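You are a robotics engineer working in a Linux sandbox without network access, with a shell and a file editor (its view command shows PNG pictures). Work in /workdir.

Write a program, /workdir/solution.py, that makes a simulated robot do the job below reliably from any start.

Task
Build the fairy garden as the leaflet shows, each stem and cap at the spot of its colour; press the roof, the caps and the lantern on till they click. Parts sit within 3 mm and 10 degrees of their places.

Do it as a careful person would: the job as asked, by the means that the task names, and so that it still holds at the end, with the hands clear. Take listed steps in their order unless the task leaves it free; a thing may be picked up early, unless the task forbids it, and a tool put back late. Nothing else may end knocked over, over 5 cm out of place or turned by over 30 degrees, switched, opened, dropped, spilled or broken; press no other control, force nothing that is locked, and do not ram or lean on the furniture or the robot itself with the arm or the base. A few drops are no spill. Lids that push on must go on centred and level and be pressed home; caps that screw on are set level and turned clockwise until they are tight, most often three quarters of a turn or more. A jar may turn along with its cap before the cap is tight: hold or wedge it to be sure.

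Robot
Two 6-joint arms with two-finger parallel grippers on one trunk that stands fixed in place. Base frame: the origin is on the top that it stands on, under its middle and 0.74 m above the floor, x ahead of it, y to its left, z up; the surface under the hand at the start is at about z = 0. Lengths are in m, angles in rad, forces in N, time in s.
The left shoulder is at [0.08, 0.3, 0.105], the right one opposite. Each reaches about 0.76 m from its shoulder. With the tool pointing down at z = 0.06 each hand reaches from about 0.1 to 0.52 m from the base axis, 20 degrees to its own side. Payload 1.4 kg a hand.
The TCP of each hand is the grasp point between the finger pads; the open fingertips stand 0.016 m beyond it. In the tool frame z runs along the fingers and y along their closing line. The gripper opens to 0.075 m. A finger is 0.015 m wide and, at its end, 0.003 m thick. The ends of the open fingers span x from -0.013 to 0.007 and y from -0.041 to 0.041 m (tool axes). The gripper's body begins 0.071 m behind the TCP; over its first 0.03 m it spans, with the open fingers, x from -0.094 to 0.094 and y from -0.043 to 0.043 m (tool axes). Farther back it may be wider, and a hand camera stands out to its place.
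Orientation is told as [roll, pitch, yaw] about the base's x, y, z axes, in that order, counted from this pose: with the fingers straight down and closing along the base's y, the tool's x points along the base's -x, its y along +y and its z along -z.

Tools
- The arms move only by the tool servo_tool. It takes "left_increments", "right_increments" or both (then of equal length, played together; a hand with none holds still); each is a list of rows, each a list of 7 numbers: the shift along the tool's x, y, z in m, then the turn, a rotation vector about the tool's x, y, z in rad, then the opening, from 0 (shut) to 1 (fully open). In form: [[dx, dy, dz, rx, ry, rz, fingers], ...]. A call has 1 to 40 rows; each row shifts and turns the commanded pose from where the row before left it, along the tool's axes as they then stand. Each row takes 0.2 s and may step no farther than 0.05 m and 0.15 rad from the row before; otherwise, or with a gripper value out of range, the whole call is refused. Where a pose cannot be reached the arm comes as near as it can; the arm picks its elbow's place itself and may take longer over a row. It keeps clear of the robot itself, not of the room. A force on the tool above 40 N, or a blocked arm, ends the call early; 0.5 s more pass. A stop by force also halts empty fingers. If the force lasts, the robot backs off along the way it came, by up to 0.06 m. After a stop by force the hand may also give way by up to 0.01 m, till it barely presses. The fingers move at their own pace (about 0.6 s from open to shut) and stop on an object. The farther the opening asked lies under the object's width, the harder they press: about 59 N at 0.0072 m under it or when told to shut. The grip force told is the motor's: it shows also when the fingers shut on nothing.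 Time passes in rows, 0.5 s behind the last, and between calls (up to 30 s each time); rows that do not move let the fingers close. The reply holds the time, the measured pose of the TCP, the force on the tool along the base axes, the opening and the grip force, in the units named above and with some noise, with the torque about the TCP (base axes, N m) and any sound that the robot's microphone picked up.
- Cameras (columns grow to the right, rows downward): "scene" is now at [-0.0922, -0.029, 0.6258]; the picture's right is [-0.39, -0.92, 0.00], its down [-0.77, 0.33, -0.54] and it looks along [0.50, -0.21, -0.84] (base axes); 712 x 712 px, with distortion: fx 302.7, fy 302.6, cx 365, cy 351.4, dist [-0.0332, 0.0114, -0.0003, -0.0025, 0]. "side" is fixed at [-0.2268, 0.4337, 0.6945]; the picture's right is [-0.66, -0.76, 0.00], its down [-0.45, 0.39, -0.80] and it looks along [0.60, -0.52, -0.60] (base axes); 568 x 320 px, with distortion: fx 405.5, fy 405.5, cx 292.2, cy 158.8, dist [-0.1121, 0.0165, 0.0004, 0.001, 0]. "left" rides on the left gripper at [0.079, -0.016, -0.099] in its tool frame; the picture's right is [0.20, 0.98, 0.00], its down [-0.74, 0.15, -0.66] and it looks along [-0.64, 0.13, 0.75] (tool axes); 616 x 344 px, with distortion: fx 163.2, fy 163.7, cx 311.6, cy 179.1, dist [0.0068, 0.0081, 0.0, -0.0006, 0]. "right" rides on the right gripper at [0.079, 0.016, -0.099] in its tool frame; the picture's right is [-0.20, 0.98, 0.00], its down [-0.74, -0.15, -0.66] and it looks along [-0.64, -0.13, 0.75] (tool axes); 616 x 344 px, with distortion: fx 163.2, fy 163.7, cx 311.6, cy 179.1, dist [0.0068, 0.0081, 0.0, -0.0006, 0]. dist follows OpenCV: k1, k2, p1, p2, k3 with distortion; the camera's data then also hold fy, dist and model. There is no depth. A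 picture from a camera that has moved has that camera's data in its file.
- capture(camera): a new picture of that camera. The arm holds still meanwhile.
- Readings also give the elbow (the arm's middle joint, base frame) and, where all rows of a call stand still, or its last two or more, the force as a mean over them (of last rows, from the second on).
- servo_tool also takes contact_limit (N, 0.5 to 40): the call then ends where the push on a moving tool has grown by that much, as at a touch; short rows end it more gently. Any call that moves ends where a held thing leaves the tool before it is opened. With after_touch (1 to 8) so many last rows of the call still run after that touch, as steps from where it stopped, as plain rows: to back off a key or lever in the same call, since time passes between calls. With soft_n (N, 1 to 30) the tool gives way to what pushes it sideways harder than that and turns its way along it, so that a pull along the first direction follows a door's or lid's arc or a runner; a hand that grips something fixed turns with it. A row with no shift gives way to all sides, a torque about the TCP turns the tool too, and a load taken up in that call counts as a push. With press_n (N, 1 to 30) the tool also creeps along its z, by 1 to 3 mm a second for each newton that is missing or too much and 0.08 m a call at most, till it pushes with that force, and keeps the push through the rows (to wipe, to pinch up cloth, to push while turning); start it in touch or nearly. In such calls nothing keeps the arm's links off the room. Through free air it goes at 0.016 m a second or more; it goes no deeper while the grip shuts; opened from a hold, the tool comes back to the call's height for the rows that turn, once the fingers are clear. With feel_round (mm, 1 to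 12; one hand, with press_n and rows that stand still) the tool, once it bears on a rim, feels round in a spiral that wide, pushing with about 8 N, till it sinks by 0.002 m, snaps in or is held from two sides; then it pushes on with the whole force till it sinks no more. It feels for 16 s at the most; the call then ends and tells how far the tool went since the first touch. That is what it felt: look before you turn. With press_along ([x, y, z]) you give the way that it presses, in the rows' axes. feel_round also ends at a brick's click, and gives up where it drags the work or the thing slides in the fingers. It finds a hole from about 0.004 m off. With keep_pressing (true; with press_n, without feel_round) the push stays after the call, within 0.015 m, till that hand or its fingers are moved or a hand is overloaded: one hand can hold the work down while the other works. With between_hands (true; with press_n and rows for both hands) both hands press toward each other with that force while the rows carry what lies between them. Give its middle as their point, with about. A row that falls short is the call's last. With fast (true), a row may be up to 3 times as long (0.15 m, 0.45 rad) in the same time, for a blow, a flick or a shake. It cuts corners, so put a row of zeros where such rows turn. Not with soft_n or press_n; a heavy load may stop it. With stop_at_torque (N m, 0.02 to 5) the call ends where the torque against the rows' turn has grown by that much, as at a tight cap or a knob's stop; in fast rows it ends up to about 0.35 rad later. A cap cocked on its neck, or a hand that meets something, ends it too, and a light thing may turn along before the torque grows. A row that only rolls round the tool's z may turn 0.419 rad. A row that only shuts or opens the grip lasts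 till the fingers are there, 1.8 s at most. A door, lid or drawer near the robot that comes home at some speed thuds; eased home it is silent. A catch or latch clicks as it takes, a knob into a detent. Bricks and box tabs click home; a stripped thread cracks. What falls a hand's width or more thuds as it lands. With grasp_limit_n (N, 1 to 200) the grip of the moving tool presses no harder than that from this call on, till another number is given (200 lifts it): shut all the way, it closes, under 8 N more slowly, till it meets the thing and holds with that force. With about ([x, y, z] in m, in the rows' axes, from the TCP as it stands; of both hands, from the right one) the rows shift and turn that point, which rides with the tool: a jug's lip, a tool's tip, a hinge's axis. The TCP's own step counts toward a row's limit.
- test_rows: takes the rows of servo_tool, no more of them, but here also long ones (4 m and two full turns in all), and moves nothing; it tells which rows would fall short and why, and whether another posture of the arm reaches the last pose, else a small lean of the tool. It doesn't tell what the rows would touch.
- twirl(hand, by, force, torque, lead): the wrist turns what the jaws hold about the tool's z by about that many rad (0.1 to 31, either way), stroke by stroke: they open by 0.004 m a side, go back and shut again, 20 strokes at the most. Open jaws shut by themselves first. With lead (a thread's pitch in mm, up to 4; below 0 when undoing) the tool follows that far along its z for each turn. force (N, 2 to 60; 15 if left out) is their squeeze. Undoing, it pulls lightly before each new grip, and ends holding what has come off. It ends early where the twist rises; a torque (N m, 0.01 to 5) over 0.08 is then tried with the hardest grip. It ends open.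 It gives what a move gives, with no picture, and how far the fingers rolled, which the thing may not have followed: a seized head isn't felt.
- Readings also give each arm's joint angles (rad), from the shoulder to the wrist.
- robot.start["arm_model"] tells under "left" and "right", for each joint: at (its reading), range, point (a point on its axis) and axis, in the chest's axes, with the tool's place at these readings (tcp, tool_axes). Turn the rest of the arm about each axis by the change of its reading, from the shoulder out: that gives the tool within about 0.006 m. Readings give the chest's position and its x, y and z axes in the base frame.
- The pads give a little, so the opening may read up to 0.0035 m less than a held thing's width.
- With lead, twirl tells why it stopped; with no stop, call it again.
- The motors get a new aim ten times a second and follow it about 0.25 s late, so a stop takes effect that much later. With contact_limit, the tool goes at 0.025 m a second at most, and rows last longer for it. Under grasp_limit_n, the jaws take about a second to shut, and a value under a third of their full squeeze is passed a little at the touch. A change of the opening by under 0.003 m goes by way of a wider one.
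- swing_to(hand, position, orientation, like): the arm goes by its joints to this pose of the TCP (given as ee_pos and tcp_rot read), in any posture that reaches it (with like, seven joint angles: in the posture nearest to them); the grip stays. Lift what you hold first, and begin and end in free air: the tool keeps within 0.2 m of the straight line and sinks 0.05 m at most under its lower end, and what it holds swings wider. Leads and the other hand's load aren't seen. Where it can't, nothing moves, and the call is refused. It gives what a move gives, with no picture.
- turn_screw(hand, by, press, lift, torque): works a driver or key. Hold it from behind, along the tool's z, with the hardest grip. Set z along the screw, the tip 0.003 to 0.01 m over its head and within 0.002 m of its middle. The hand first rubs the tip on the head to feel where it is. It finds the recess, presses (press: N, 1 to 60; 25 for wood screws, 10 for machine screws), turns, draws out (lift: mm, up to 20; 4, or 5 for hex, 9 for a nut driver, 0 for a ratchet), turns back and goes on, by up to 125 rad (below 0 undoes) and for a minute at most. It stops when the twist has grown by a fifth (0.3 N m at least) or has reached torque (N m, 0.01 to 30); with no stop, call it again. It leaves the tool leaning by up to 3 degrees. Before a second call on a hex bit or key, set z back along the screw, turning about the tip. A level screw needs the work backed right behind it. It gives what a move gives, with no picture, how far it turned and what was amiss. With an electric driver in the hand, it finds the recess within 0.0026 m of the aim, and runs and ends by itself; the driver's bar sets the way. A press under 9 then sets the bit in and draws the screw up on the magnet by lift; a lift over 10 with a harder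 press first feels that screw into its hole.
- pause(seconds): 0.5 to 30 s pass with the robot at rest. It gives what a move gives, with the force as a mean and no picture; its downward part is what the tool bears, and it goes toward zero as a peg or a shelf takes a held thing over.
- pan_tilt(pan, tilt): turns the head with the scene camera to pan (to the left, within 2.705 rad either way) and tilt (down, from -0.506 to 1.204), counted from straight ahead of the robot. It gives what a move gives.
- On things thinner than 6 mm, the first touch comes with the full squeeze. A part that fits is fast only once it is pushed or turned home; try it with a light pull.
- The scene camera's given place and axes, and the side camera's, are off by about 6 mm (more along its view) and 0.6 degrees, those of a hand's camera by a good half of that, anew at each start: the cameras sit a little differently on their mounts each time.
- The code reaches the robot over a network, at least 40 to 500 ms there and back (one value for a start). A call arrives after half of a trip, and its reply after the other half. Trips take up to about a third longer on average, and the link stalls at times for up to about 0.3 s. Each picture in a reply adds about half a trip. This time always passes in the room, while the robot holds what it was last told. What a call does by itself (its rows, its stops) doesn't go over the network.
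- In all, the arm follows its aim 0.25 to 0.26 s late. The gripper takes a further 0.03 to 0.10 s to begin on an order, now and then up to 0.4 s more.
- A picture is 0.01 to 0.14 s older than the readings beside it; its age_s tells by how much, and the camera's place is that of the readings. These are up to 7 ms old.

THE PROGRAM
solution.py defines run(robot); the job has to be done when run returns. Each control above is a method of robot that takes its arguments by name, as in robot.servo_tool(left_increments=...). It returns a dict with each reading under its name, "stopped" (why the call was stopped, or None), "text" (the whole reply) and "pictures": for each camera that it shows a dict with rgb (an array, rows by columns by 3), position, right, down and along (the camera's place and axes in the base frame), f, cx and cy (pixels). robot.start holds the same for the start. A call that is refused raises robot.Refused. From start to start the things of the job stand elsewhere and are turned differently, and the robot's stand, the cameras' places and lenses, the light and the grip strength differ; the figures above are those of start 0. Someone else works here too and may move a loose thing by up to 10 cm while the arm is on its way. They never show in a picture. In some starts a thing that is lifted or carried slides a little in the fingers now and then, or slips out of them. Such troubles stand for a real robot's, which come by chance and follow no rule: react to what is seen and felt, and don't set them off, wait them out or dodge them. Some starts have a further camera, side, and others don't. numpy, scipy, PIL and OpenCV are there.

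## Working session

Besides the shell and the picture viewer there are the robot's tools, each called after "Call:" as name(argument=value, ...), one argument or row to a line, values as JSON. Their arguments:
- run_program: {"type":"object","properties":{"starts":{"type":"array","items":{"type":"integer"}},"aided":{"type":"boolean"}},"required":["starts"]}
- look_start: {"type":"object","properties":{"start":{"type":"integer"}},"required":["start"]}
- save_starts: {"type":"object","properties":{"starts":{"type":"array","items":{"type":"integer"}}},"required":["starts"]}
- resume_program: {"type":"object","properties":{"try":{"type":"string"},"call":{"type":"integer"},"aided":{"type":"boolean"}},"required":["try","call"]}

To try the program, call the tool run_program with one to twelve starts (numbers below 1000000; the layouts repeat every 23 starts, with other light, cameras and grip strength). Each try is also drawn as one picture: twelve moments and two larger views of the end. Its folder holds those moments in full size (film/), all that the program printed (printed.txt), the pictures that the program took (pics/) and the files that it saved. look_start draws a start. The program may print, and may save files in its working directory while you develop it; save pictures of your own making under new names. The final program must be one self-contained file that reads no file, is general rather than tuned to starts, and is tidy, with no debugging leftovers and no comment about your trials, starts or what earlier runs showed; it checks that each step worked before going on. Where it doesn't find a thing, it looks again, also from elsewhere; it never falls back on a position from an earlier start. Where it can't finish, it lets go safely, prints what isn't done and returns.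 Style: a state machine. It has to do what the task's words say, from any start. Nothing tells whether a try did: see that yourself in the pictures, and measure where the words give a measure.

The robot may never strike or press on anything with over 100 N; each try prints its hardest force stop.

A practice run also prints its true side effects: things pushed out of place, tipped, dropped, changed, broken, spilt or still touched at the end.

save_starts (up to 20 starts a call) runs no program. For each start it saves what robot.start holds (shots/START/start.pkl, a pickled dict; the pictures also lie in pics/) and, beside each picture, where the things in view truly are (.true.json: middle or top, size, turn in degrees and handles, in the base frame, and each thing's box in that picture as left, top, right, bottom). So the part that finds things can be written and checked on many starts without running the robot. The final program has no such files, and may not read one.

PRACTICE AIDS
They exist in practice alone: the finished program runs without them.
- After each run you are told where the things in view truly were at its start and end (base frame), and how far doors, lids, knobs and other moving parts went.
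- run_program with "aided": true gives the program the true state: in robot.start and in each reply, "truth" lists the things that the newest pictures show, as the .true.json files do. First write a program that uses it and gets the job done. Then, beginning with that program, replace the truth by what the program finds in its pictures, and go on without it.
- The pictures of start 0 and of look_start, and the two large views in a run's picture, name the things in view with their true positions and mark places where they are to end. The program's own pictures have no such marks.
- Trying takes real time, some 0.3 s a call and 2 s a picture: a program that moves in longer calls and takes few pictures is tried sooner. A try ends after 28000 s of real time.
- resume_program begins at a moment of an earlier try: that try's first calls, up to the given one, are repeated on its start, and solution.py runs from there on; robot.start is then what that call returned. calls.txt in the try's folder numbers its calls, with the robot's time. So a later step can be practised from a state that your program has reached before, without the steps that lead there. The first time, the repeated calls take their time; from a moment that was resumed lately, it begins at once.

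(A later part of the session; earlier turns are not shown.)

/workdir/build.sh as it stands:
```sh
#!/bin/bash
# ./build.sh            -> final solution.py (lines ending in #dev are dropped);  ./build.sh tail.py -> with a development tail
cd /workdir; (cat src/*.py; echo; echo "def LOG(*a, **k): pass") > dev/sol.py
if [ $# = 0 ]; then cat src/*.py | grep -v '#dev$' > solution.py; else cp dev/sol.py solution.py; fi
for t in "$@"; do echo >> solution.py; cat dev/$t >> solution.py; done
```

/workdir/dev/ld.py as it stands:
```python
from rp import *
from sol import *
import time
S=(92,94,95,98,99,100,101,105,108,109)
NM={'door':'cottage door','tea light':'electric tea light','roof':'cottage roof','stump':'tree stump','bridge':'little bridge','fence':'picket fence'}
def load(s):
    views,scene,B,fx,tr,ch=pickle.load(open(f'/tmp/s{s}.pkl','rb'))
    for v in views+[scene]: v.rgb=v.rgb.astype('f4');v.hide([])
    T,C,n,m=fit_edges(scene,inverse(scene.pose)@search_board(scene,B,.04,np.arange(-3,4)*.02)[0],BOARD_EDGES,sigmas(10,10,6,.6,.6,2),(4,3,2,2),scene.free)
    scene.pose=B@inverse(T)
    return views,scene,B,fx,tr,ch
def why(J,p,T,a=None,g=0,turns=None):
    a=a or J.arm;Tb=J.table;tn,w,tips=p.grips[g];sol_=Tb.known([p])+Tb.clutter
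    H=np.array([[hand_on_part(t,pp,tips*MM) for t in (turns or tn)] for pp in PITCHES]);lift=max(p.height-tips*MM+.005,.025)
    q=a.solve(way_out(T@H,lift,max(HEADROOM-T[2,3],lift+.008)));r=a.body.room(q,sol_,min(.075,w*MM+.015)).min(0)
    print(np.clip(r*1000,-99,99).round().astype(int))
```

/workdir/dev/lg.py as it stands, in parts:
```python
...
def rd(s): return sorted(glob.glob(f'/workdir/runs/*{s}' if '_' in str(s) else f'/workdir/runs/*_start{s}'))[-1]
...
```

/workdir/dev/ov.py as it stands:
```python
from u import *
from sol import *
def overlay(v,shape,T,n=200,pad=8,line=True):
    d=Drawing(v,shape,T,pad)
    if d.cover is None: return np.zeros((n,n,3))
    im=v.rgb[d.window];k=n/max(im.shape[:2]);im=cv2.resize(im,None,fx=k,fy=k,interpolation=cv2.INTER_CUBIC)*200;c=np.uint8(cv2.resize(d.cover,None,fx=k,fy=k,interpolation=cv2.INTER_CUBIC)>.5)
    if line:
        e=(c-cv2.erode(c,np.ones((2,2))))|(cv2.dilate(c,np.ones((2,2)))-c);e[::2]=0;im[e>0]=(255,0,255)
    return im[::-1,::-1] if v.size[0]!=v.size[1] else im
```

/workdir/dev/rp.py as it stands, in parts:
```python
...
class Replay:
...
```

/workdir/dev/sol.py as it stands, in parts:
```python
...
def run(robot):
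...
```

View /workdir/dev/b.png

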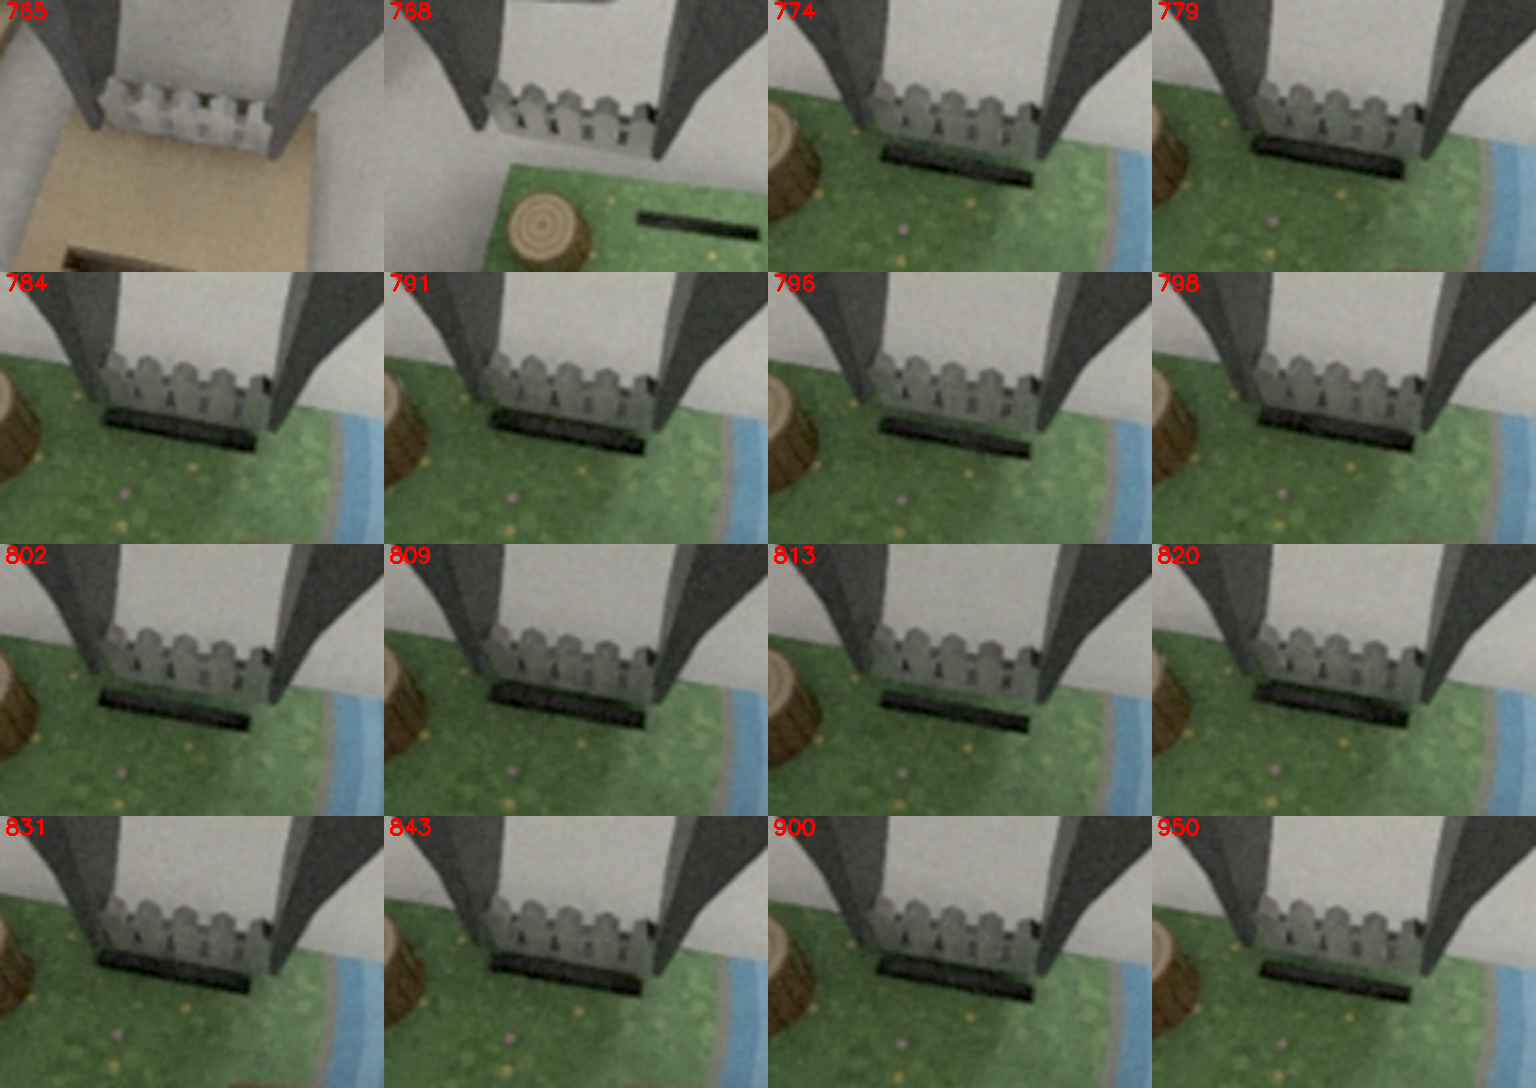

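View /workdir/dev/a.png

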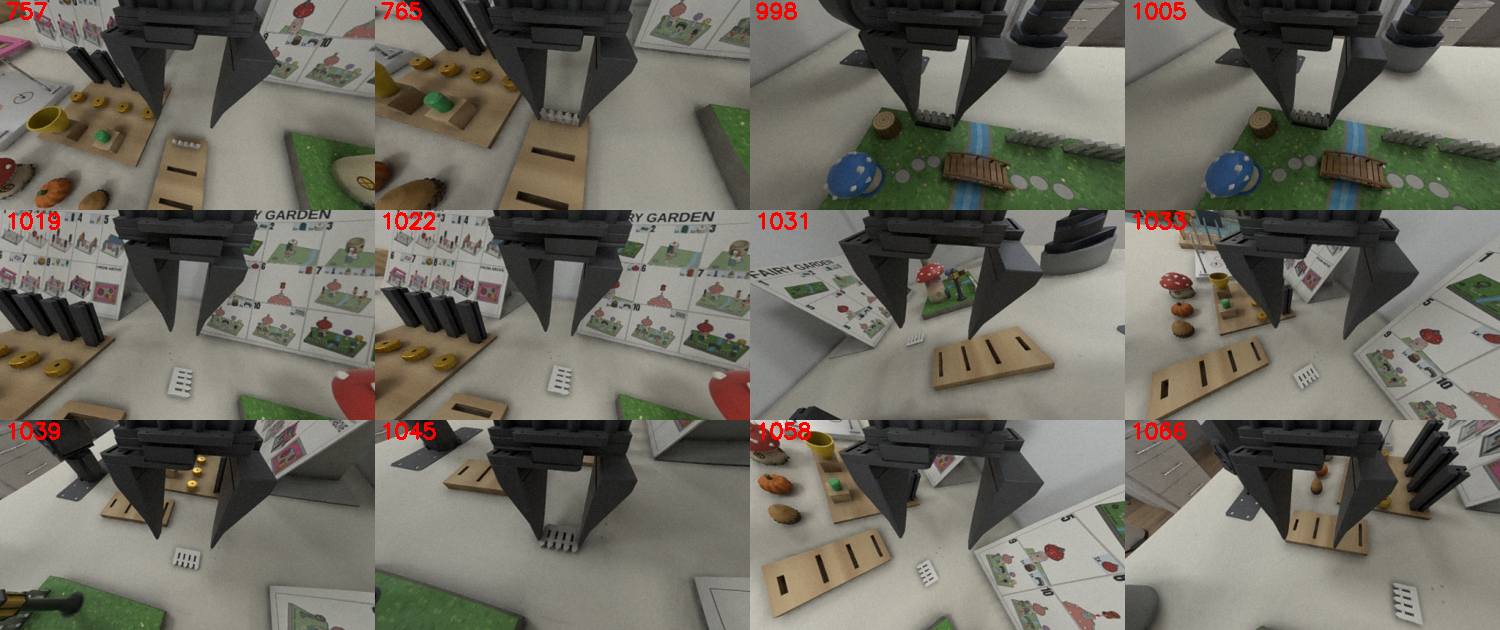

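```bash
cd /workdir && diff -r src /tmp/src036 && echo srcsame; echo '# dev tail
_CAP=1560' > dev/cap.py && ./build.sh rec.py cap.py && cat src/34_shape.py | sed -n 60,160p; grep -n "def fence_shape" -A16 src/36_kit.py
```

```text
srcsame
        if (high - low <= margin + 3).any():
            return
        self.window = np.s_[low[1]:high[1], low[0]:high[0]]
        faces = np.zeros((high - low)[::-1] * fine, np.uint16)
        for number, face in enumerate((((pixels - low + 0.5) * fine - 0.5) * 16).round().astype(np.int32), 1):
            cv2.fillConvexPoly(faces, face, number, 8, 4)
        table = np.zeros((2, len(shown) + 1, 4), np.float32)
        table[0, 1:, :3], table[1, 1:, :3], table[:, 1:, 3] = shape.colours[shown], shape.normals[shown] @ T[:3, :3].T, 1
        colour, normal = (cv2.resize(column.take(faces, 0), high - low, interpolation=cv2.INTER_AREA) for column in table)
        self.colour, self.normal, self.cover = colour[..., :3], normal[..., :3], colour[..., 3]
        face = faces[fine // 2::fine, fine // 2::fine].astype(int) - 1
        slant = np.minimum((normals[shown][face] * view.grid[self.window]).sum(2), -1e-6)
        depth = np.clip(facing[shown][face] / slant, corners[..., 2].min(1)[face], corners[..., 2].max(1)[face])
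        self.depth = np.where(face >= 0, depth, FAR).astype(np.float32)


def fill(image, known, sigma):
    """A smoothed image in which what is known spreads over the rest."""
    both = np.dstack([image * known[..., None], known])
    both = blur(both, sigma) + 0.003 * cv2.blur(both, (25, 25)) + 1e-6 * both.mean((0, 1))
    return both[..., :-1] / (both[..., -1:] + 1e-12)


def compare(view, shape, T, slack, floor=-1.0):
    """Sets a drawing of the shape against the picture, allowing for an offset of `slack` pixels.

    What lies under the height `floor` counts as hidden.
    Returns the normal equations for a better pose, and the misfit with and without the shape.
    """
    drawing = Drawing(view, shape, T, 6 + 2 * slack)
    if drawing.cover is None or (drawing.depth < FAR).sum() < 12:
        return np.zeros((6, 6)), np.zeros(6), 0.0, 0.0
    seen = view.rgb[drawing.window]
    colour, normal, cover = (blur(layer, 0.7) for layer in (drawing.colour, drawing.normal, drawing.cover))
    depth = fill(drawing.depth[..., None], np.float32(drawing.depth < FAR), 0.8)
    surface = view.grid[drawing.window] * depth
    free = (view.depth[drawing.window] > depth[..., 0]) & (surface @ view.pose[2, :3] + view.pose[2, 3] > floor)
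    free = cv2.erode(np.float32(free), np.ones((3, 3)))
    away = cv2.distanceTransform(np.uint8(drawing.cover < 0.5), cv2.DIST_L2, 3)
    behind = fill(seen, np.clip(away - 1.4 - slack, 0, 1) * free, 1.5)
    weight = free * (away < 3 + 1.5 * slack)
    own = seen - (1 - cover[..., None]) * behind

    # Light: a level that depends on the way a face turns, and a slowly changing shade.
    terms = np.dstack([np.ones_like(cover), normal / (cover[..., None] + 1e-4)])
    power, product = (colour ** 2).sum(2), (colour * own).sum(2)
    stray = ((own - colour * (product / (power + 1e-4))[..., None]) ** 2).sum(2)
    trust = weight * cover ** 2 / (1 + stray / 0.08 ** 2)
    flat_terms = terms.reshape(-1, 4)
    firm = 0.02 * (trust * power).sum() + 0.01
    light = np.linalg.solve(flat_terms.T @ (flat_terms * (trust * power).reshape(-1, 1)) + firm * np.eye(4),
                            flat_terms.T @ (trust * product).ravel() + firm * DAYLIGHT)
    level = np.clip(terms @ np.float32(light), 0.35, 1.5)
    firm = 0.15 * (trust * power).sum() / (trust.sum() + 1e-3) + 1e-4
    shade = (blur(trust * level * product, 3 + 2 * slack) + firm) / (blur(trust * level ** 2 * power, 3 + 2 * slack) + firm)
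    colour, shade = colour * level[..., None], np.clip(shade, 0.7, 1.3)[..., None]

    slopes = [shade * np.gradient(colour, axis=axis) - behind * np.gradient(cover, axis=axis)[..., None] for axis in (1, 0)]
    layers = [layer @ CONTRAST for layer in (own - shade * colour, seen - behind, *slopes)]
    gap, plain, *slopes = (blur(layer * free[..., None], 0.7 * slack) for layer in layers) if slack else layers
    misfit, without = (gap ** 2).sum(2), (plain ** 2).sum(2)
    usual = np.median(misfit[weight > 0]) + 0.015 ** 2 if weight.any() else 1.0
    slopes = np.stack(slopes, -1)[weight > 0]
    steep = (slopes ** 2).sum((1, 2))
    scale = usual + steep * (0.4 + 0.5 * slack) ** 2
    root = np.sqrt(1 / (1 + misfit[weight > 0] / scale / 3) / scale / 12)[:, None]
    C = inverse(view.pose) @ T
    flow = motion(view, surface[weight > 0].astype(float), C[:3, 3], C[:3, :3])
    J = (-(slopes * root[..., None]) @ flow).reshape(-1, 6)
    cost = [(weight * np.log1p(each / 0.06 ** 2)).sum() for each in (misfit, without)]
    return J.T @ J, J.T @ (gap[weight > 0] * root).ravel(), *cost


def fit_shape(views, shape, T, spread, slacks, floor=-1.0):
    """The pose near T that fits the views best, held to T by the covariance `spread` (own axes).

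    Returns the pose and the share of the pictures' contrast there that the shape explains.
    """
    centre, prior = T, np.linalg.inv(spread)
    for slack in slacks:
        H, g, misfit, without = (sum(terms) for terms in zip(*(compare(view, shape, T, slack, floor) for view in views)))
        T = T @ step(np.linalg.solve(H + prior, 1.2 * g - prior @ between(centre, T)))
    return T, (without - misfit) / (without + 10)


def best_fit(fits):
    return max(fits, key=lambda fit: fit[1])


def sigmas(*six):
    """Covariance of a pose from three deviations in millimetres and three in degrees."""
    return np.diag((np.array(six) * np.repeat([MM, np.pi / 180], 3) + 1e-6) ** 2)


def spread_about(T, spread):
    """A covariance that is given in the axes of the pose T, as it is in the frame that T is given in."""
    A = np.kron(np.eye(2), T[:3, :3])
    A[:3, 3:] = np.cross(T[:3, 3], T[:3, :3].T).T
    return A @ spread @ A.T
98:def fence_shape():
99-    faces = []
100-    for x in np.arange(-2, 3) * 9.45:
101-        faces += slab([x - 2.8, x, x + 2.8], 0, [28.3, 31.2, 28.3], -2.3, 2.3, "white")
102-    for x in np.arange(-2, 2) * 9.45:
103-        faces += slab([x + 2.8, x + 6.65], 0, 8, -2.3, 2.3, "white") + slab([x + 2.8, x + 6.65], 19, 22, -1, 1, "white")
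104-    return Shape(faces)
105-
106-
107-def rack_shape():
108-    block = slab(np.linspace(-73, 73, 13), 0, 13, -34, 34, "rack")
109-    slots = [face for x, half in ((-60, 12.6), (-20, 22.6), (20, 22.6), (60, 22.6))
110-             for face in slab([x - 3, x + 3], 13, 13.1, -half, half, "slot")]
111-    return Shape(*([(apply(flat(0, 0, np.pi / 2), corners), paint) for corners, paint in faces] for faces in (block, slots)))
```

Call:
run_program(
  starts=[282],
)

```text
start 282: the program ran to its end; ended at 1561 s after 814 calls; force stops 0; side effects: none; picture: runs/039_start282/film.png
truly, at the start (base frame, m): garden base middle [0.288, -0.086, 0.015], turned -89.0 degrees; electric tea light middle [0.215, 0.094, 0.017], turned -98.0 degrees; lower storey middle [0.29, 0.115, 0.023], turned -56.0 degrees; upper storey middle [0.384, 0.108, 0.019], turned -109.0 degrees; chimney pot middle [0.43, 0.039, 0.01], turned -116.0 degrees; cottage door middle [0.196, 0.212, 0.025], turned -87.0 degrees; picket fence middle [0.236, 0.214, 0.021], turned -87.0 degrees; picket fence middle [0.276, 0.216, 0.021], turned -87.0 degrees; picket fence middle [0.316, 0.218, 0.021], turned -87.0 degrees; tall stem middle [0.433, -0.208, 0.03], turned -92.0 degrees; medium stem middle [0.401, -0.32, 0.023], turned -60.0 degrees; short stem middle [0.414, -0.453, 0.016], turned -95.0 degrees; lamp post middle [0.393, -0.271, 0.033], turned -64.0 degrees; tree stump middle [0.489, -0.432, 0.01], turned -54.0 degrees; little bridge middle [0.165, -0.355, 0.016], turned -65.0 degrees; cottage roof middle [0.442, 0.224, 0.032], turned -99.0 degrees
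truly, at the end (base frame, m): garden base middle [0.288, -0.086, 0.015], turned -89.0 degrees; electric tea light middle [0.323, -0.011, 0.037], turned -159.0 degrees; lower storey middle [0.323, -0.01, 0.043], turned -88.0 degrees; upper storey middle [0.323, -0.011, 0.078], turned -89.0 degrees; chimney pot middle [0.323, -0.011, 0.156], turned -128.0 degrees; cottage door middle [0.288, -0.012, 0.033], turned -88.0 degrees; picket fence middle [0.213, 0.014, 0.029], turned -88.0 degrees; picket fence middle [0.213, -0.041, 0.029], turned -88.0 degrees; picket fence middle [0.38, 0.136, 0.016], turned 92.0 degrees; tall stem middle [0.345, -0.137, 0.05], turned -75.0 degrees; medium stem middle [0.342, -0.198, 0.043], turned -42.0 degrees; short stem middle [0.284, -0.195, 0.036], turned 12.0 degrees; lamp post middle [0.256, 0.031, 0.053], turned 44.0 degrees; tree stump middle [0.23, -0.201, 0.03], turned -22.0 degrees; little bridge middle [0.256, -0.099, 0.029], turned -88.0 degrees; cottage roof middle [0.323, -0.011, 0.122], turned -141.0 degrees
cap
cpu 43 calls 815
```

```bash
cd /workdir && ./build.sh && cmp solution.py /tmp/solution036.py && cd dev && python3 lg.py 039_start282 fence
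```

```text
039_start282 
654 fence l s-10 p0.00 t0 r8/5 G o3.9(-0.5 0.4 -0.3|0.2 0.1 -0.2) M664 q1.11(1.2 0.2 0.6|-0.0 0.0 -0.0) M667 q1.28(-0.2 0.1 0.2|0.0 0.0 -0.0) L667 q1.30(-0.2 0.0 0.5|-0.0 1.5 -0.0) M673 q1.28(0.1 0.0 0.0|0.0 0.0 -0.0) 2.3<0.2,0.2> 2.4<0.2,0.2>t(-0.5 0.5 -2.3)c0.3 6.7<0.8,0.2> F5/-1.3 M688 q1.34(0.2 0.0 0.1|-0.0 0.0 -0.0) S(2.1 1.4 -0.7)c1.0 V q1.38(-0.3 0.1 0.0|-0.0 -0.0 0.5)
691 fence l s-9 p0.05 t0 r6/9 G o3.9(0.6 0.7 -0.4|0.3 0.2 -0.2) M699 q1.11(1.2 0.1 0.4|-0.0 0.0 -0.0) M703 q1.37(0.3 0.2 0.3|0.0 0.0 -0.0) L703 q1.35(-0.1 0.1 1.3|0.0 -0.4 -0.0) M708 q1.30(0.0 -0.0 0.0|-0.0 -0.0 -0.0) 1.8<-0.6,-0.2> 1.9<-0.6,-0.2>t(-1.1 -0.2 -0.9)c0.1 0.7<1.0,-0.1>t(1.2 -0.2 -0.9)c0.0 0.7<-2.2,-0.0>t(-2.3 -0.2 -0.9)c0.0 1.6<0.5,0.4> 1.5<0.5,0.4>t(0.5 1.1 -1.2)c0.0 0.1<-0.1,-0.9>t(-0.8 -0.4 -0.6)c0.0 2.2<0.4,-0.7> 2.5<0.4,-0.7>t(-0.2 1.0 -2.0)c0.2 1.8<0.2,0.9> 6.9<0.2,0.9> F5/-1.0 M785 q1.43(-0.1 -0.0 -0.0|-0.0 -0.0 -0.0) S(-0.2 0.8 -0.3)c1.0 V q1.36(0.9 -0.0 -0.0|0.0 -0.0 0.5)
789 fence l s-8 p0.10 t0 r9/9 STOP G o3.9(-0.9 0.1 -0.2|0.2 0.1 -0.4) M799 q1.13(0.8 0.2 0.4|-0.0 0.0 -0.0)
807 fence l s-15 p0.15 t-90 r9/6
```

```bash
cd /workdir && cat src/50_arm.py; grep -n "def sight" -A22 src/60_table.py; grep -n "def unhide" -A16 src/60_table.py; grep -n "def floor" -A12 src/60_table.py; grep -n "def review" -A50 src/60_table.py; cat runs/038_start282/pics/774_left.json; sed -n 1,75p src/30_view.py
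```

```text
# ---------------------------------------------------------------- moving a soft arm

class Trouble(Exception):
    """A step didn't work out."""


class Shifted(Trouble):
    """The garden base has been moved under a part on its way there."""


def leeway(aside, up, tilt, turn):
    """Turns a pose's offset into shares of what is allowed, which is given in millimetres and degrees."""
    return np.diag(np.diag(sigmas(aside, aside, up, tilt, tilt, turn)) ** -0.5)


class Arm:
    """Drives one arm by joint angles, making up for the friction in its joints."""

    # How far a joint trails its aim: by itself, for each N m that it bears, and after a brisk move.
    FRICTION = np.array([[7, 2, 9, 8, 11, 13], [0, 3.7, 2, 3.4, 0, 0], [0, 0, 2, 8, 6, 5]]) / 1000
    DROOP = np.array([0, 2.3, 3.4, 0, 0, 0]) / 1000
    RUN_UP = np.array([10, 10, 11, 12, 12, 12]) / 1000
    SCATTER = np.array([1, 1, 1.6, 1, 0.7, 1]) / 1000
    PLAY = 0.0015

    def __init__(self, robot, side):
        self.robot, self.side = robot, side
        self.chain = Chain(side, robot.start["arm_model"][side]["range"])
        self.body = Body(self.chain)
        self.q, self.lag, self.clicked = None, np.zeros(6), False
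        self.read(robot.start)
        self.aim, self.rows_left, self.grip = self.chain.forward(self.q), 0, FULL_OPENING
        self.trim = np.zeros((2, 6))
        self.lens = View(robot.start["pictures"][side])
        self.chain.mount = inverse(self.chain.forward(self.q)) @ self.lens.told
        self.hand = inverse(self.chain.mount)
        self.mark_hand(self.lens)
        self.sightings, self.calibrated = [], False

    def read(self, reply):
        """Takes in a reply; the joint angles are sharpened by the finer reading of the tool's pose."""
        q = np.delete(reply[self.side + "_joint angles"], 2)
        told = tool_pose(reply[self.side + "_ee_pos"], *reply[self.side + "_tcp_rot"])
        T = self.chain.forward(q)
        weights = np.array([6, 6, 6, 1, 1, 1])
        gap = np.r_[told[:3, 3] - T[:3, 3], rotvec(told[:3, :3] @ T[:3, :3].T)] * weights
        J = self.chain.jacobian(q) * weights[:, None]
        q += np.linalg.solve(J.T @ J + np.eye(6), J.T @ gap)
        if self.q is not None:
            self.lag = np.where(abs(q - self.q) > 1.5 * self.PLAY, np.sign(q - self.q), self.lag)
        self.q, self.opening = q, reply[self.side + "_opening"]
        self.clicked |= "snap" in str(reply.get("heard"))
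        self.force = np.array(reply[self.side + "_contact_force"])  #dev

    def tool(self, q=None):
        """Where the fingers truly are, now or at the joint angles q."""
        return (self.chain.camera(self.q, self.lag) if q is None else self.chain.camera(q)) @ self.hand

    def solve(self, T):
        """Joint angles that truly bring the fingers to T (one pose or many); NaN out of reach."""
        q = self.chain.backward(T)
        for _ in range(3):
            known = np.nan_to_num(q)
            q = self.chain.backward(T @ inverse(self.tool(known)) @ self.chain.forward(known)) + 0 * q[..., 1:2]
        return q

    def anchor(self):
        """Gives the arm a known aim where it stands: rows count from the last aim, and their errors add up."""
        q = np.clip(self.q - self.DROOP, self.chain.low + 0.03, self.chain.high - 0.03)
        aim = self.chain.forward(q)
        angles = Rotation.from_matrix(aim[:3, :3] @ TOOL_DOWN).as_euler("xyz")
        try:
            self.read(self.robot.swing_to(hand=self.side, position=aim[:3, 3].tolist(), orientation=angles.tolist(),
                                          like=np.insert(q, 2, 0).tolist()))
            self.aim, self.rows_left = aim, 40
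        except self.robot.Refused:
            self.rows_left = 1

    def send(self, aims):
        """Runs through joint aims; raises Trouble where the robot stops the arm."""
        rows = []
        for q in aims:
            T = self.chain.forward(np.clip(q - self.DROOP, self.chain.low + 0.01, self.chain.high - 0.01))
            whole = between(self.aim, T)
            for left in range(int(max(norm(whole[:3]) / 0.049, norm(whole[3:]) / 0.148)) + 1, 0, -1):
                row = (between(self.aim, T) / left).round(4)
                rows.append(row.tolist() + [self.grip / FULL_OPENING])
                self.aim = self.aim @ step(row)
        self.rows_left -= len(rows)
        for first in range(0, len(rows), 40):
            reply = self.robot.servo_tool(**{self.side + "_increments": rows[first:first + 40]})
            self.read(reply)
            if reply["stopped"] or "out of reach" in reply["text"]:
                self.aim, self.rows_left = self.chain.forward(self.q), 0
                if reply["stopped"]:
                    raise Trouble(reply["stopped"])
                self.anchor()
                break

    def drag(self, q, pace=1.0):
        """How far the joints trail their aims when they come up to q by steps of `pace`."""
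        alone, by_load, by_pace = self.FRICTION
        return alone + by_load * abs(self.chain.burden(q)) + by_pace * np.minimum(abs(pace) / 0.02, 1)

    def follow(self, path):
        """Runs through joint angles, each joint's aim leading it by its friction."""
        if self.rows_left <= 0:
            self.anchor()
        aims, last, lead = [], self.q, np.zeros(6)
        for q in path:
            lead = np.clip(lead + (q - last) / 0.003, -1, 1)
            aims.append(q + lead * self.drag(q, q - last))
            last = q
        self.send(aims + [aims[-1], aims[-1], last])
        self.lag = np.where(abs(lead) == 1, lead, self.lag)
        LOG("follow", e=self.q - last, lead=lead, q=last)  #dev
        if norm(between(self.chain.forward(last), self.chain.forward(self.q))[:3]) > 0.014:
            raise Trouble("the arm was held up")

    def line(self, T, pace=0.015, start=None):
        """Joint angles along the straight way to T."""
        start = self.tool(self.q) if start is None else start
        whole = between(start, T)
        count = int(max(norm(whole[:3]) / pace, norm(whole[3:]) / 0.12)) + 1
        path = self.solve(np.array([start @ step(whole * (i + 1) / count) for i in range(count)]))
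        if self.chain.margin(path).min() < 0:
            raise Trouble("out of reach")
        return list(path)

    def rise(self, height, pace):
        """Joint angles that lift the tool: straight up where the arm can, else by the shoulder alone."""
        path, count = [self.q], int(height / pace) + 1
        for _ in range(count):
            q = self.solve(shift(z=height / count) @ self.tool(path[-1]))
            free = self.chain.margin(q) > 0.02 and self.body.own_room(q, self.opening) > 0
            path.append(q if free else path[-1] - height / count * self.arc(PAD)[1])
        return path[1:]

    def sweep(self, start, goal):
        """Joint angles along the straight way in joint space."""
        tools = self.chain.forward(np.linspace(start, goal, 9))
        steps = np.array([between(a, b) for a, b in zip(tools, tools[1:])])
        count = int(8 * max(norm(steps[:, :3]).max() / 0.04, norm(steps[:, 3:]).max() / 0.13)) + 1
        return list(np.linspace(start, goal, count + 1)[1:])

    def arc(self, point):
        """How a point of the tool moves while the shoulder alone lowers it by one unit, and the shoulder's turn for that."""
        way = self.chain.jacobian(self.q, point)[:3, 1]
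        return way / -way[2], np.eye(6)[1] / -way[2]

    def dip(self, depth, point):
        """Lowers the tool softly by the shoulder alone, while friction holds the other joints."""
        turn = self.arc(point)[1]
        aims = [self.q + turn * each + np.sign(turn) * self.drag(self.q) for each in np.linspace(0.002, depth, 5)]
        self.send(aims + aims[-1:])

    def push(self, force, point):
        """Presses a point of the tool straight down."""
        aim = self.chain.pressing(self.q, force, point)
        self.send([(self.q + aim) / 2, aim, aim])

    def haul(self, away):
        """Slides what the fingers grip over the table, pushing a little harder whenever it stays put."""
        start, way, gone, force = self.tool(self.q), unit(away), 0.0, 4
        while gone < norm(away) and force < 28:
            q = self.line(shift(*way * (gone + 0.01)) @ start)[-1]
            self.send([q + force * way @ self.chain.jacobian(q, PAD)[:3] / self.chain.STIFFNESS] * 3)
            gone, before = (apply(self.tool(self.q), PAD) - apply(start, PAD)) @ way, gone
            force += max(2 - (gone - before) / 0.003, -3)
        self.relax()

    def relax(self):
        self.send([self.q, self.q])

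    def settle(self, T, weights, point=(0.0, 0.0, 0.0), rounds=4):
        """Nudges a few joints at a time, each with a run-up from above, till a point of the tool is where T puts it.

        Returns the share of the leeway by which it is still off.
        """
        for left in range(rounds, -1, -1):
            now = self.tool()
            gap = weights @ np.r_[apply(T, point) - apply(now, point), rotvec(T[:3, :3] @ now[:3, :3].T)]
            if abs(gap).max() < 1 or not left:
                return abs(gap).max()
            if self.rows_left <= 0:
                self.anchor()
            J = self.chain.jacobian(self.q, point)
            choices = np.indices([2] * 6).reshape(6, -1).T[1:]
            effects = weights @ J * choices[:, None]
            turns = np.linalg.pinv(effects) @ gap
            rests = abs(gap - (effects @ turns[..., None])[..., 0])
            best = np.argmin((0.3 * rests ** 2 + 8 * np.maximum(rests - 0.7, 0) ** 2 + effects ** 2 @ self.SCATTER ** 2).sum(1))
            way = choices[best] * np.where(J[2] > 0.01, -1, 1)
            goal = self.q + turns[best] + choices[best] * (way - self.lag) * self.chain.errors[15:21]
            index, drag = ((way > 0).astype(int), np.arange(6)), self.drag(self.q)
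            back, ahead = goal - way * (drag + self.RUN_UP + abs(self.trim[index])), goal + way * (drag + self.trim[index])
            before = self.q  #dev
            self.send([back, back, ahead, ahead, ahead, goal])
            self.lag = np.where(way, way, self.lag)
            LOG("nudge", gap=gap, way=way, wanted=goal - before, e=self.q - goal, trim=self.trim[index], q=goal)  #dev
            self.trim[index] = np.clip(self.trim[index] + 0.4 * way * (goal - self.q), -0.007, 0.007)

        self.grip = float(opening)
        self.send([self.q] * 5)

    def picture(self):
        """A new view of the hand camera, with what the hand hides marked in it."""
        view = View(self.robot.capture(camera=self.side)["pictures"][self.side], self.lens.white)
        view.q, view.lag = self.chain.backward(view.told @ inverse(self.chain.mount)), self.lag
        view.pose = self.chain.camera(view.q, view.lag)
        self.mark_hand(view)
        return view

    def mark_hand(self, view):
        hand = Drawing(view, hand_shape(self.opening), view.pose @ self.hand, 3, fine=1)
        view.bare[hand.window] = cv2.erode(hand.depth, np.ones((5, 5)))
        view.hide([])
69:    def sight(self, view, reach=0.0):
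70-        """The garden base's pose as a view shows it, or None; with `reach` it is sought that far round its place."""
71-        self.unhide(view)
72-        board = self.board
73-        if reach:
74-            board, _ = search_board(view, board, reach, np.arange(-3, 3.1) * reach)
75-        T, spread, matched, shown = fit_edges(view, inverse(view.pose) @ board, BOARD_EDGES,
76-                                              sigmas(10, 10, 10, 3, 3, 3) if reach else sigmas(3, 3, 1.5, 0.4, 0.4, 1),
77-                                              (8, 8, 4, 2, 2) if reach else (5, 2, 2), view.free)
78-        return view.pose @ T if matched > max(60, 0.6 * shown) and np.trace(spread[:3, :3]) < MM ** 2 else None
79-
80-    def unhide(self, view, part=None, clouds=()):
81-        """Marks in a view what may hide a part: the other parts, further clouds of points and, if it has fallen, the lawn."""
82-        others = [apply(each.pose, each.cloud) for each in self.parts if each.pose is not None and each is not part]
83-        if part and part.last_place is not None and part.ground() < 0.003:
84-            near = apply(inverse(self.board), part.pose[:3, 3])[:2] / MM + 50 * circle(12)
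85-            others.append(apply(self.board, np.c_[near.clip(-BOARD_HALF, BOARD_HALF), [LAWN] * 12] * MM))
86-        view.hide([*POST, *clouds, *others])
87-
88-    @staticmethod
89-    def worth(view, part, T):
90-        """How well a view shows a part at T, from 0 to about 1."""
91-        points = apply(inverse(view.pose) @ T, part.cloud)
80:    def unhide(self, view, part=None, clouds=()):
81-        """Marks in a view what may hide a part: the other parts, further clouds of points and, if it has fallen, the lawn."""
82-        others = [apply(each.pose, each.cloud) for each in self.parts if each.pose is not None and each is not part]
83-        if part and part.last_place is not None and part.ground() < 0.003:
84-            near = apply(inverse(self.board), part.pose[:3, 3])[:2] / MM + 50 * circle(12)
85-            others.append(apply(self.board, np.c_[near.clip(-BOARD_HALF, BOARD_HALF), [LAWN] * 12] * MM))
86-        view.hide([*POST, *clouds, *others])
87-
88-    @staticmethod
89-    def worth(view, part, T):
90-        """How well a view shows a part at T, from 0 to about 1."""
91-        points = apply(inverse(view.pose) @ T, part.cloud)
92-        away = norm(points.mean(0))
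93-        shown = (sample(view.depth, view.pixels(points)) > points[:, 2].clip(0.03)).mean()
94-        return shown ** 2 * view.focal[0] / 800 / max(away, 0.2) * np.sqrt(view.pose[2, 3] / away)
95-
96-    @staticmethod
97:    def floor(T):
98-        """The height under which a part that stands at T is hidden in a slot."""
99-        foot = T[2, 3] * (tilt_of(T) < 0.1)
100-        return RACK_TOP if 0.003 < foot < 0.009 else LAWN * MM if 0.009 < foot < 0.017 else -1.0
101-
102-    def slot(self, T):
103-        """The rack's slot in which a part at T stands, or None."""
104-        if self.rack is None or self.floor(T) != RACK_TOP:
105-            return None
106-        slot = min((self.rack @ each for each in RACK_SLOTS), key=lambda each: norm(each[:3, 3] - T[:3, 3]))
107-        return slot if slot[:3, 0] @ T[:3, 0] > 0 else slot @ flat(0, 0, np.pi)
108-
109-    @staticmethod
200:    def review(self, view, wanted):
201-        """Brings a loose part and those round it up to date. Returns whether all of them are still there."""
202-        place, known = wanted.pose[:3, 3], [part for part in self.parts if part.pose is not None]
203-        if self.slot(wanted.pose) is not None:
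204-            self.match_rack([view])
205-        for part in known:
206-            if part.pose is not None and part.seat is None and norm(part.pose[:3, 3] - place) < 0.13:
207-                self.unhide(view, part)
208-                if self.worth(view, part, part.pose) > (0.15 if part is wanted else 0.4):
209-                    T, quality = self.match(part, [view], part.pose)
210-                    if quality < 0.55:
211-                        T, quality = best_fit([(T, quality)] + [self.match(part, [view], shift(*side) @ part.pose)
212-                                                                for side in 0.007 * circle(6)])
213-                    LOG("review", name=part.name, quality=quality, old=part.pose, T=T, worth=self.worth(view, part, part.pose))  #dev
214-                    if quality > 0.55:
215-                        part.pose = T
216-                    elif quality < 0.3:
217-                        part.lose()
218-        return all(part.pose is not None for part in known)
219-
220-    def guesses(self, search, part, areas, count):
221-        """Poses worth trying for a part; one that has been lost may have fallen over, or onto the lawn or the rack."""
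222-        guesses, lost = [], part.last_place is not None
223-        if part.racked and self.rack is not None:
224-            guesses = [self.rack @ slot for slot in RACK_SLOTS]
225-        for angle in part.rests if lost else [] if guesses else [0]:
226-            rest, round_from_above = part.tipped(angle), not part.flat_sided and not 0 < abs(angle) < 3
227-            yaws = np.radians([-90] if round_from_above else np.arange(-90, 270 if angle else 90, 30))
228-            sides = np.r_[[(0, 0)], 0.006 * circle(4)][:5 if count > 1 and round_from_above else 1]
229-            for ground, allowed in areas if lost else areas[:1]:
230-                places = search.candidates(part.paints, apply(rest, part.cloud), ground, allowed, count * (1 if lost else 3))
231-                guesses += [flat(*place[:2] + side, yaw, ground) @ rest for place in places for yaw in yaws for side in sides]
232-        return guesses
233-
234-    def share_out(self, found, least):
235-        """Gives the missing parts the places that suit them best as a whole, one part to a place."""
236-        taken = [apply(part.pose, part.middle) for part in self.parts if part.pose is not None]
237-        places = []
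238-        for quality, T, middle, name in sorted(found, key=lambda each: -each[0]):
239-            if quality > 0.4 and all(norm(middle - other) > 0.02 for other in taken):
240-                fits = next((fits for other, fits in places if norm(middle - other) < 0.02), None)
241-                if fits is None:
242-                    places.append((middle, {name: (quality, T)}))
243-                else:
244-                    fits.setdefault(name, (quality, T))
245-        missing = [part for part in self.parts if part.pose is None]
246-        gains = np.reshape([[fits.get(part.name, [0.4])[0] for _, fits in places] for part in missing], (len(missing), len(places)))
247-        for i, k in zip(*linear_sum_assignment(gains, maximize=True)):
248-            if gains[i, k] > least:
249-                T = missing[i].pose = places[k][1][missing[i].name][1]
250-                self.clutter = [solid for solid in self.clutter if solid.distance(T[:3, 3] + 0.005 * UP) > 0.005]
{"position": [0.2946, -0.136, 0.1674], "right": [0.1832, -0.9827, -0.0275], "down": [-0.8018, -0.1656, 0.5743], "along": [-0.5689, -0.0831, -0.8182], "f": 163.2, "cx": 311.6, "cy": 179.1, "fy": 163.7, "dist": [0.0068, 0.0081, 0.0, -0.0006, 0], "model": "radial", "age_s": 0.037}

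# ---------------------------------------------------------------- pictures

FAR = 9.0
DAYLIGHT = np.array([0.85, 0.0, 0.0, 0.15])
CONTRAST = np.array([[0.4, 0.4, 0.4], [1.0, -1.0, 0.0], [0.6, 0.6, -1.2]], np.float32).T


class View:
    """A picture, scaled so that the table is white, with its lens and pose."""

    grids = {}

    def __init__(self, picture, white=None):
        self.rgb = np.asarray(picture["rgb"], np.float32) / 255
        self.focal = np.array([picture["f"], picture.get("fy", picture["f"])])
        self.centre = np.array([picture["cx"], picture["cy"]])
        self.dist = np.array(picture.get("dist", np.zeros(5)), float)
        axes = np.array([picture["right"], picture["down"], picture["along"]]).T
        self.told = pose(Rotation.from_matrix(axes).as_matrix(), picture["position"])
        self.pose = self.told
        self.size = np.array(self.rgb.shape[1::-1])
        self.bare = np.full(self.rgb.shape[:2], FAR, np.float32)
        self.hide([])
        lens = (*self.focal, *self.centre, *self.dist)
        if lens not in self.grids:
            self.grids[lens] = np.float32(self.rays(np.indices(self.size).T))
        self.grid = self.grids[lens]
        self.white = self.table_colour(white)
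        self.rgb /= self.white

    def table_colour(self, guess):
        """The colour of the table's top, found near a guess or else near the picture's brightest tones."""
        if guess is None:
            tones = self.rgb[::4, ::4].reshape(-1, 3)
            guess = np.median(tones[tones.min(1) >= np.percentile(tones.min(1), 70)], axis=0)
        x, y = np.mgrid[0.0:0.5:0.008, -0.5:0.3:0.008].reshape(2, -1)
        points = apply(inverse(self.pose), np.c_[x, y, 0 * x])
        pixels = self.pixels(points)
        pixels = pixels[self.inside(pixels) & (points[:, 2] > 0.03)].astype(int)
        colours = self.rgb[pixels[:, 1], pixels[:, 0]] / guess
        colours = colours[(colours.min(1) > 0.82 * colours.max(1)) & (colours.min(1) > 0.62)]
        if len(colours) < 40:
            return guess
        level = colours.mean(1, keepdims=True)
        return (guess * np.median(colours / level, axis=0) * np.percentile(level, 70)).astype(np.float32)

    def hide(self, clouds):
        """Notes what stands in the way besides the robot: the hull of each cloud of points."""
        self.depth = self.bare.copy()
        for points in sorted((apply(inverse(self.pose), cloud) for cloud in clouds), key=lambda p: -norm(p.mean(0))):
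            if points[:, 2].min() > 0.01:
                hull = cv2.convexHull(np.int32(self.pixels(points) * 16))
                cv2.fillConvexPoly(self.depth, hull, float(points[:, 2].mean()), 8, 4)
        self.depth = np.minimum(self.depth, self.bare)
        self.free = np.float32(self.depth == FAR)

    def pixels(self, points):
        """Pixels of points given in the camera's frame."""
        depth = np.maximum(points[..., 2], 1e-3)
        x, y = points[..., 0] / depth, points[..., 1] / depth
        k1, k2, p1, p2, k3 = self.dist
        r2 = np.minimum(x * x + y * y, 6.0)
        x, y = np.clip(x, -8, 8), np.clip(y, -8, 8)
        radial = 1 + r2 * (k1 + r2 * (k2 + r2 * k3))
        return np.stack([x * radial + 2 * p1 * x * y + p2 * (r2 + 2 * x * x),
                         y * radial + p1 * (r2 + 2 * y * y) + 2 * p2 * x * y], -1) * self.focal + self.centre

    def project(self, points):
        return self.pixels(apply(inverse(self.pose), points))

    def rays(self, pixels):
        """Directions, in the camera's frame and with unit depth, in which pixels look."""
        pixels = np.asarray(pixels, float)
```

```bash
cd /workdir/dev && cat > t110.py <<'E'
from lg import *
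import sol,time
d=rd('039_start282');t=time.time()
R=Replay(d,None,strict=True);keep={}
def LOG(tag,**k):
    L=sys._getframe(1).f_locals
    if tag=='state':
        keep['job']=L['job']
        if k['state']=='plan' and R.n-1 in range(780,792):
            j=L['job'];j.robot=None
            for a in j.arms:a.robot=None
            pickle.dump(j,open('/tmp/job282.pkl','wb'));print('saved',R.n);raise End()
sol.LOG=LOG
try: sol.run(R)
except End: pass
print(R.n,time.time()-t)
E
timeout 400 python3 t110.py
```

```text
saved 790
790 32.959367752075195
```

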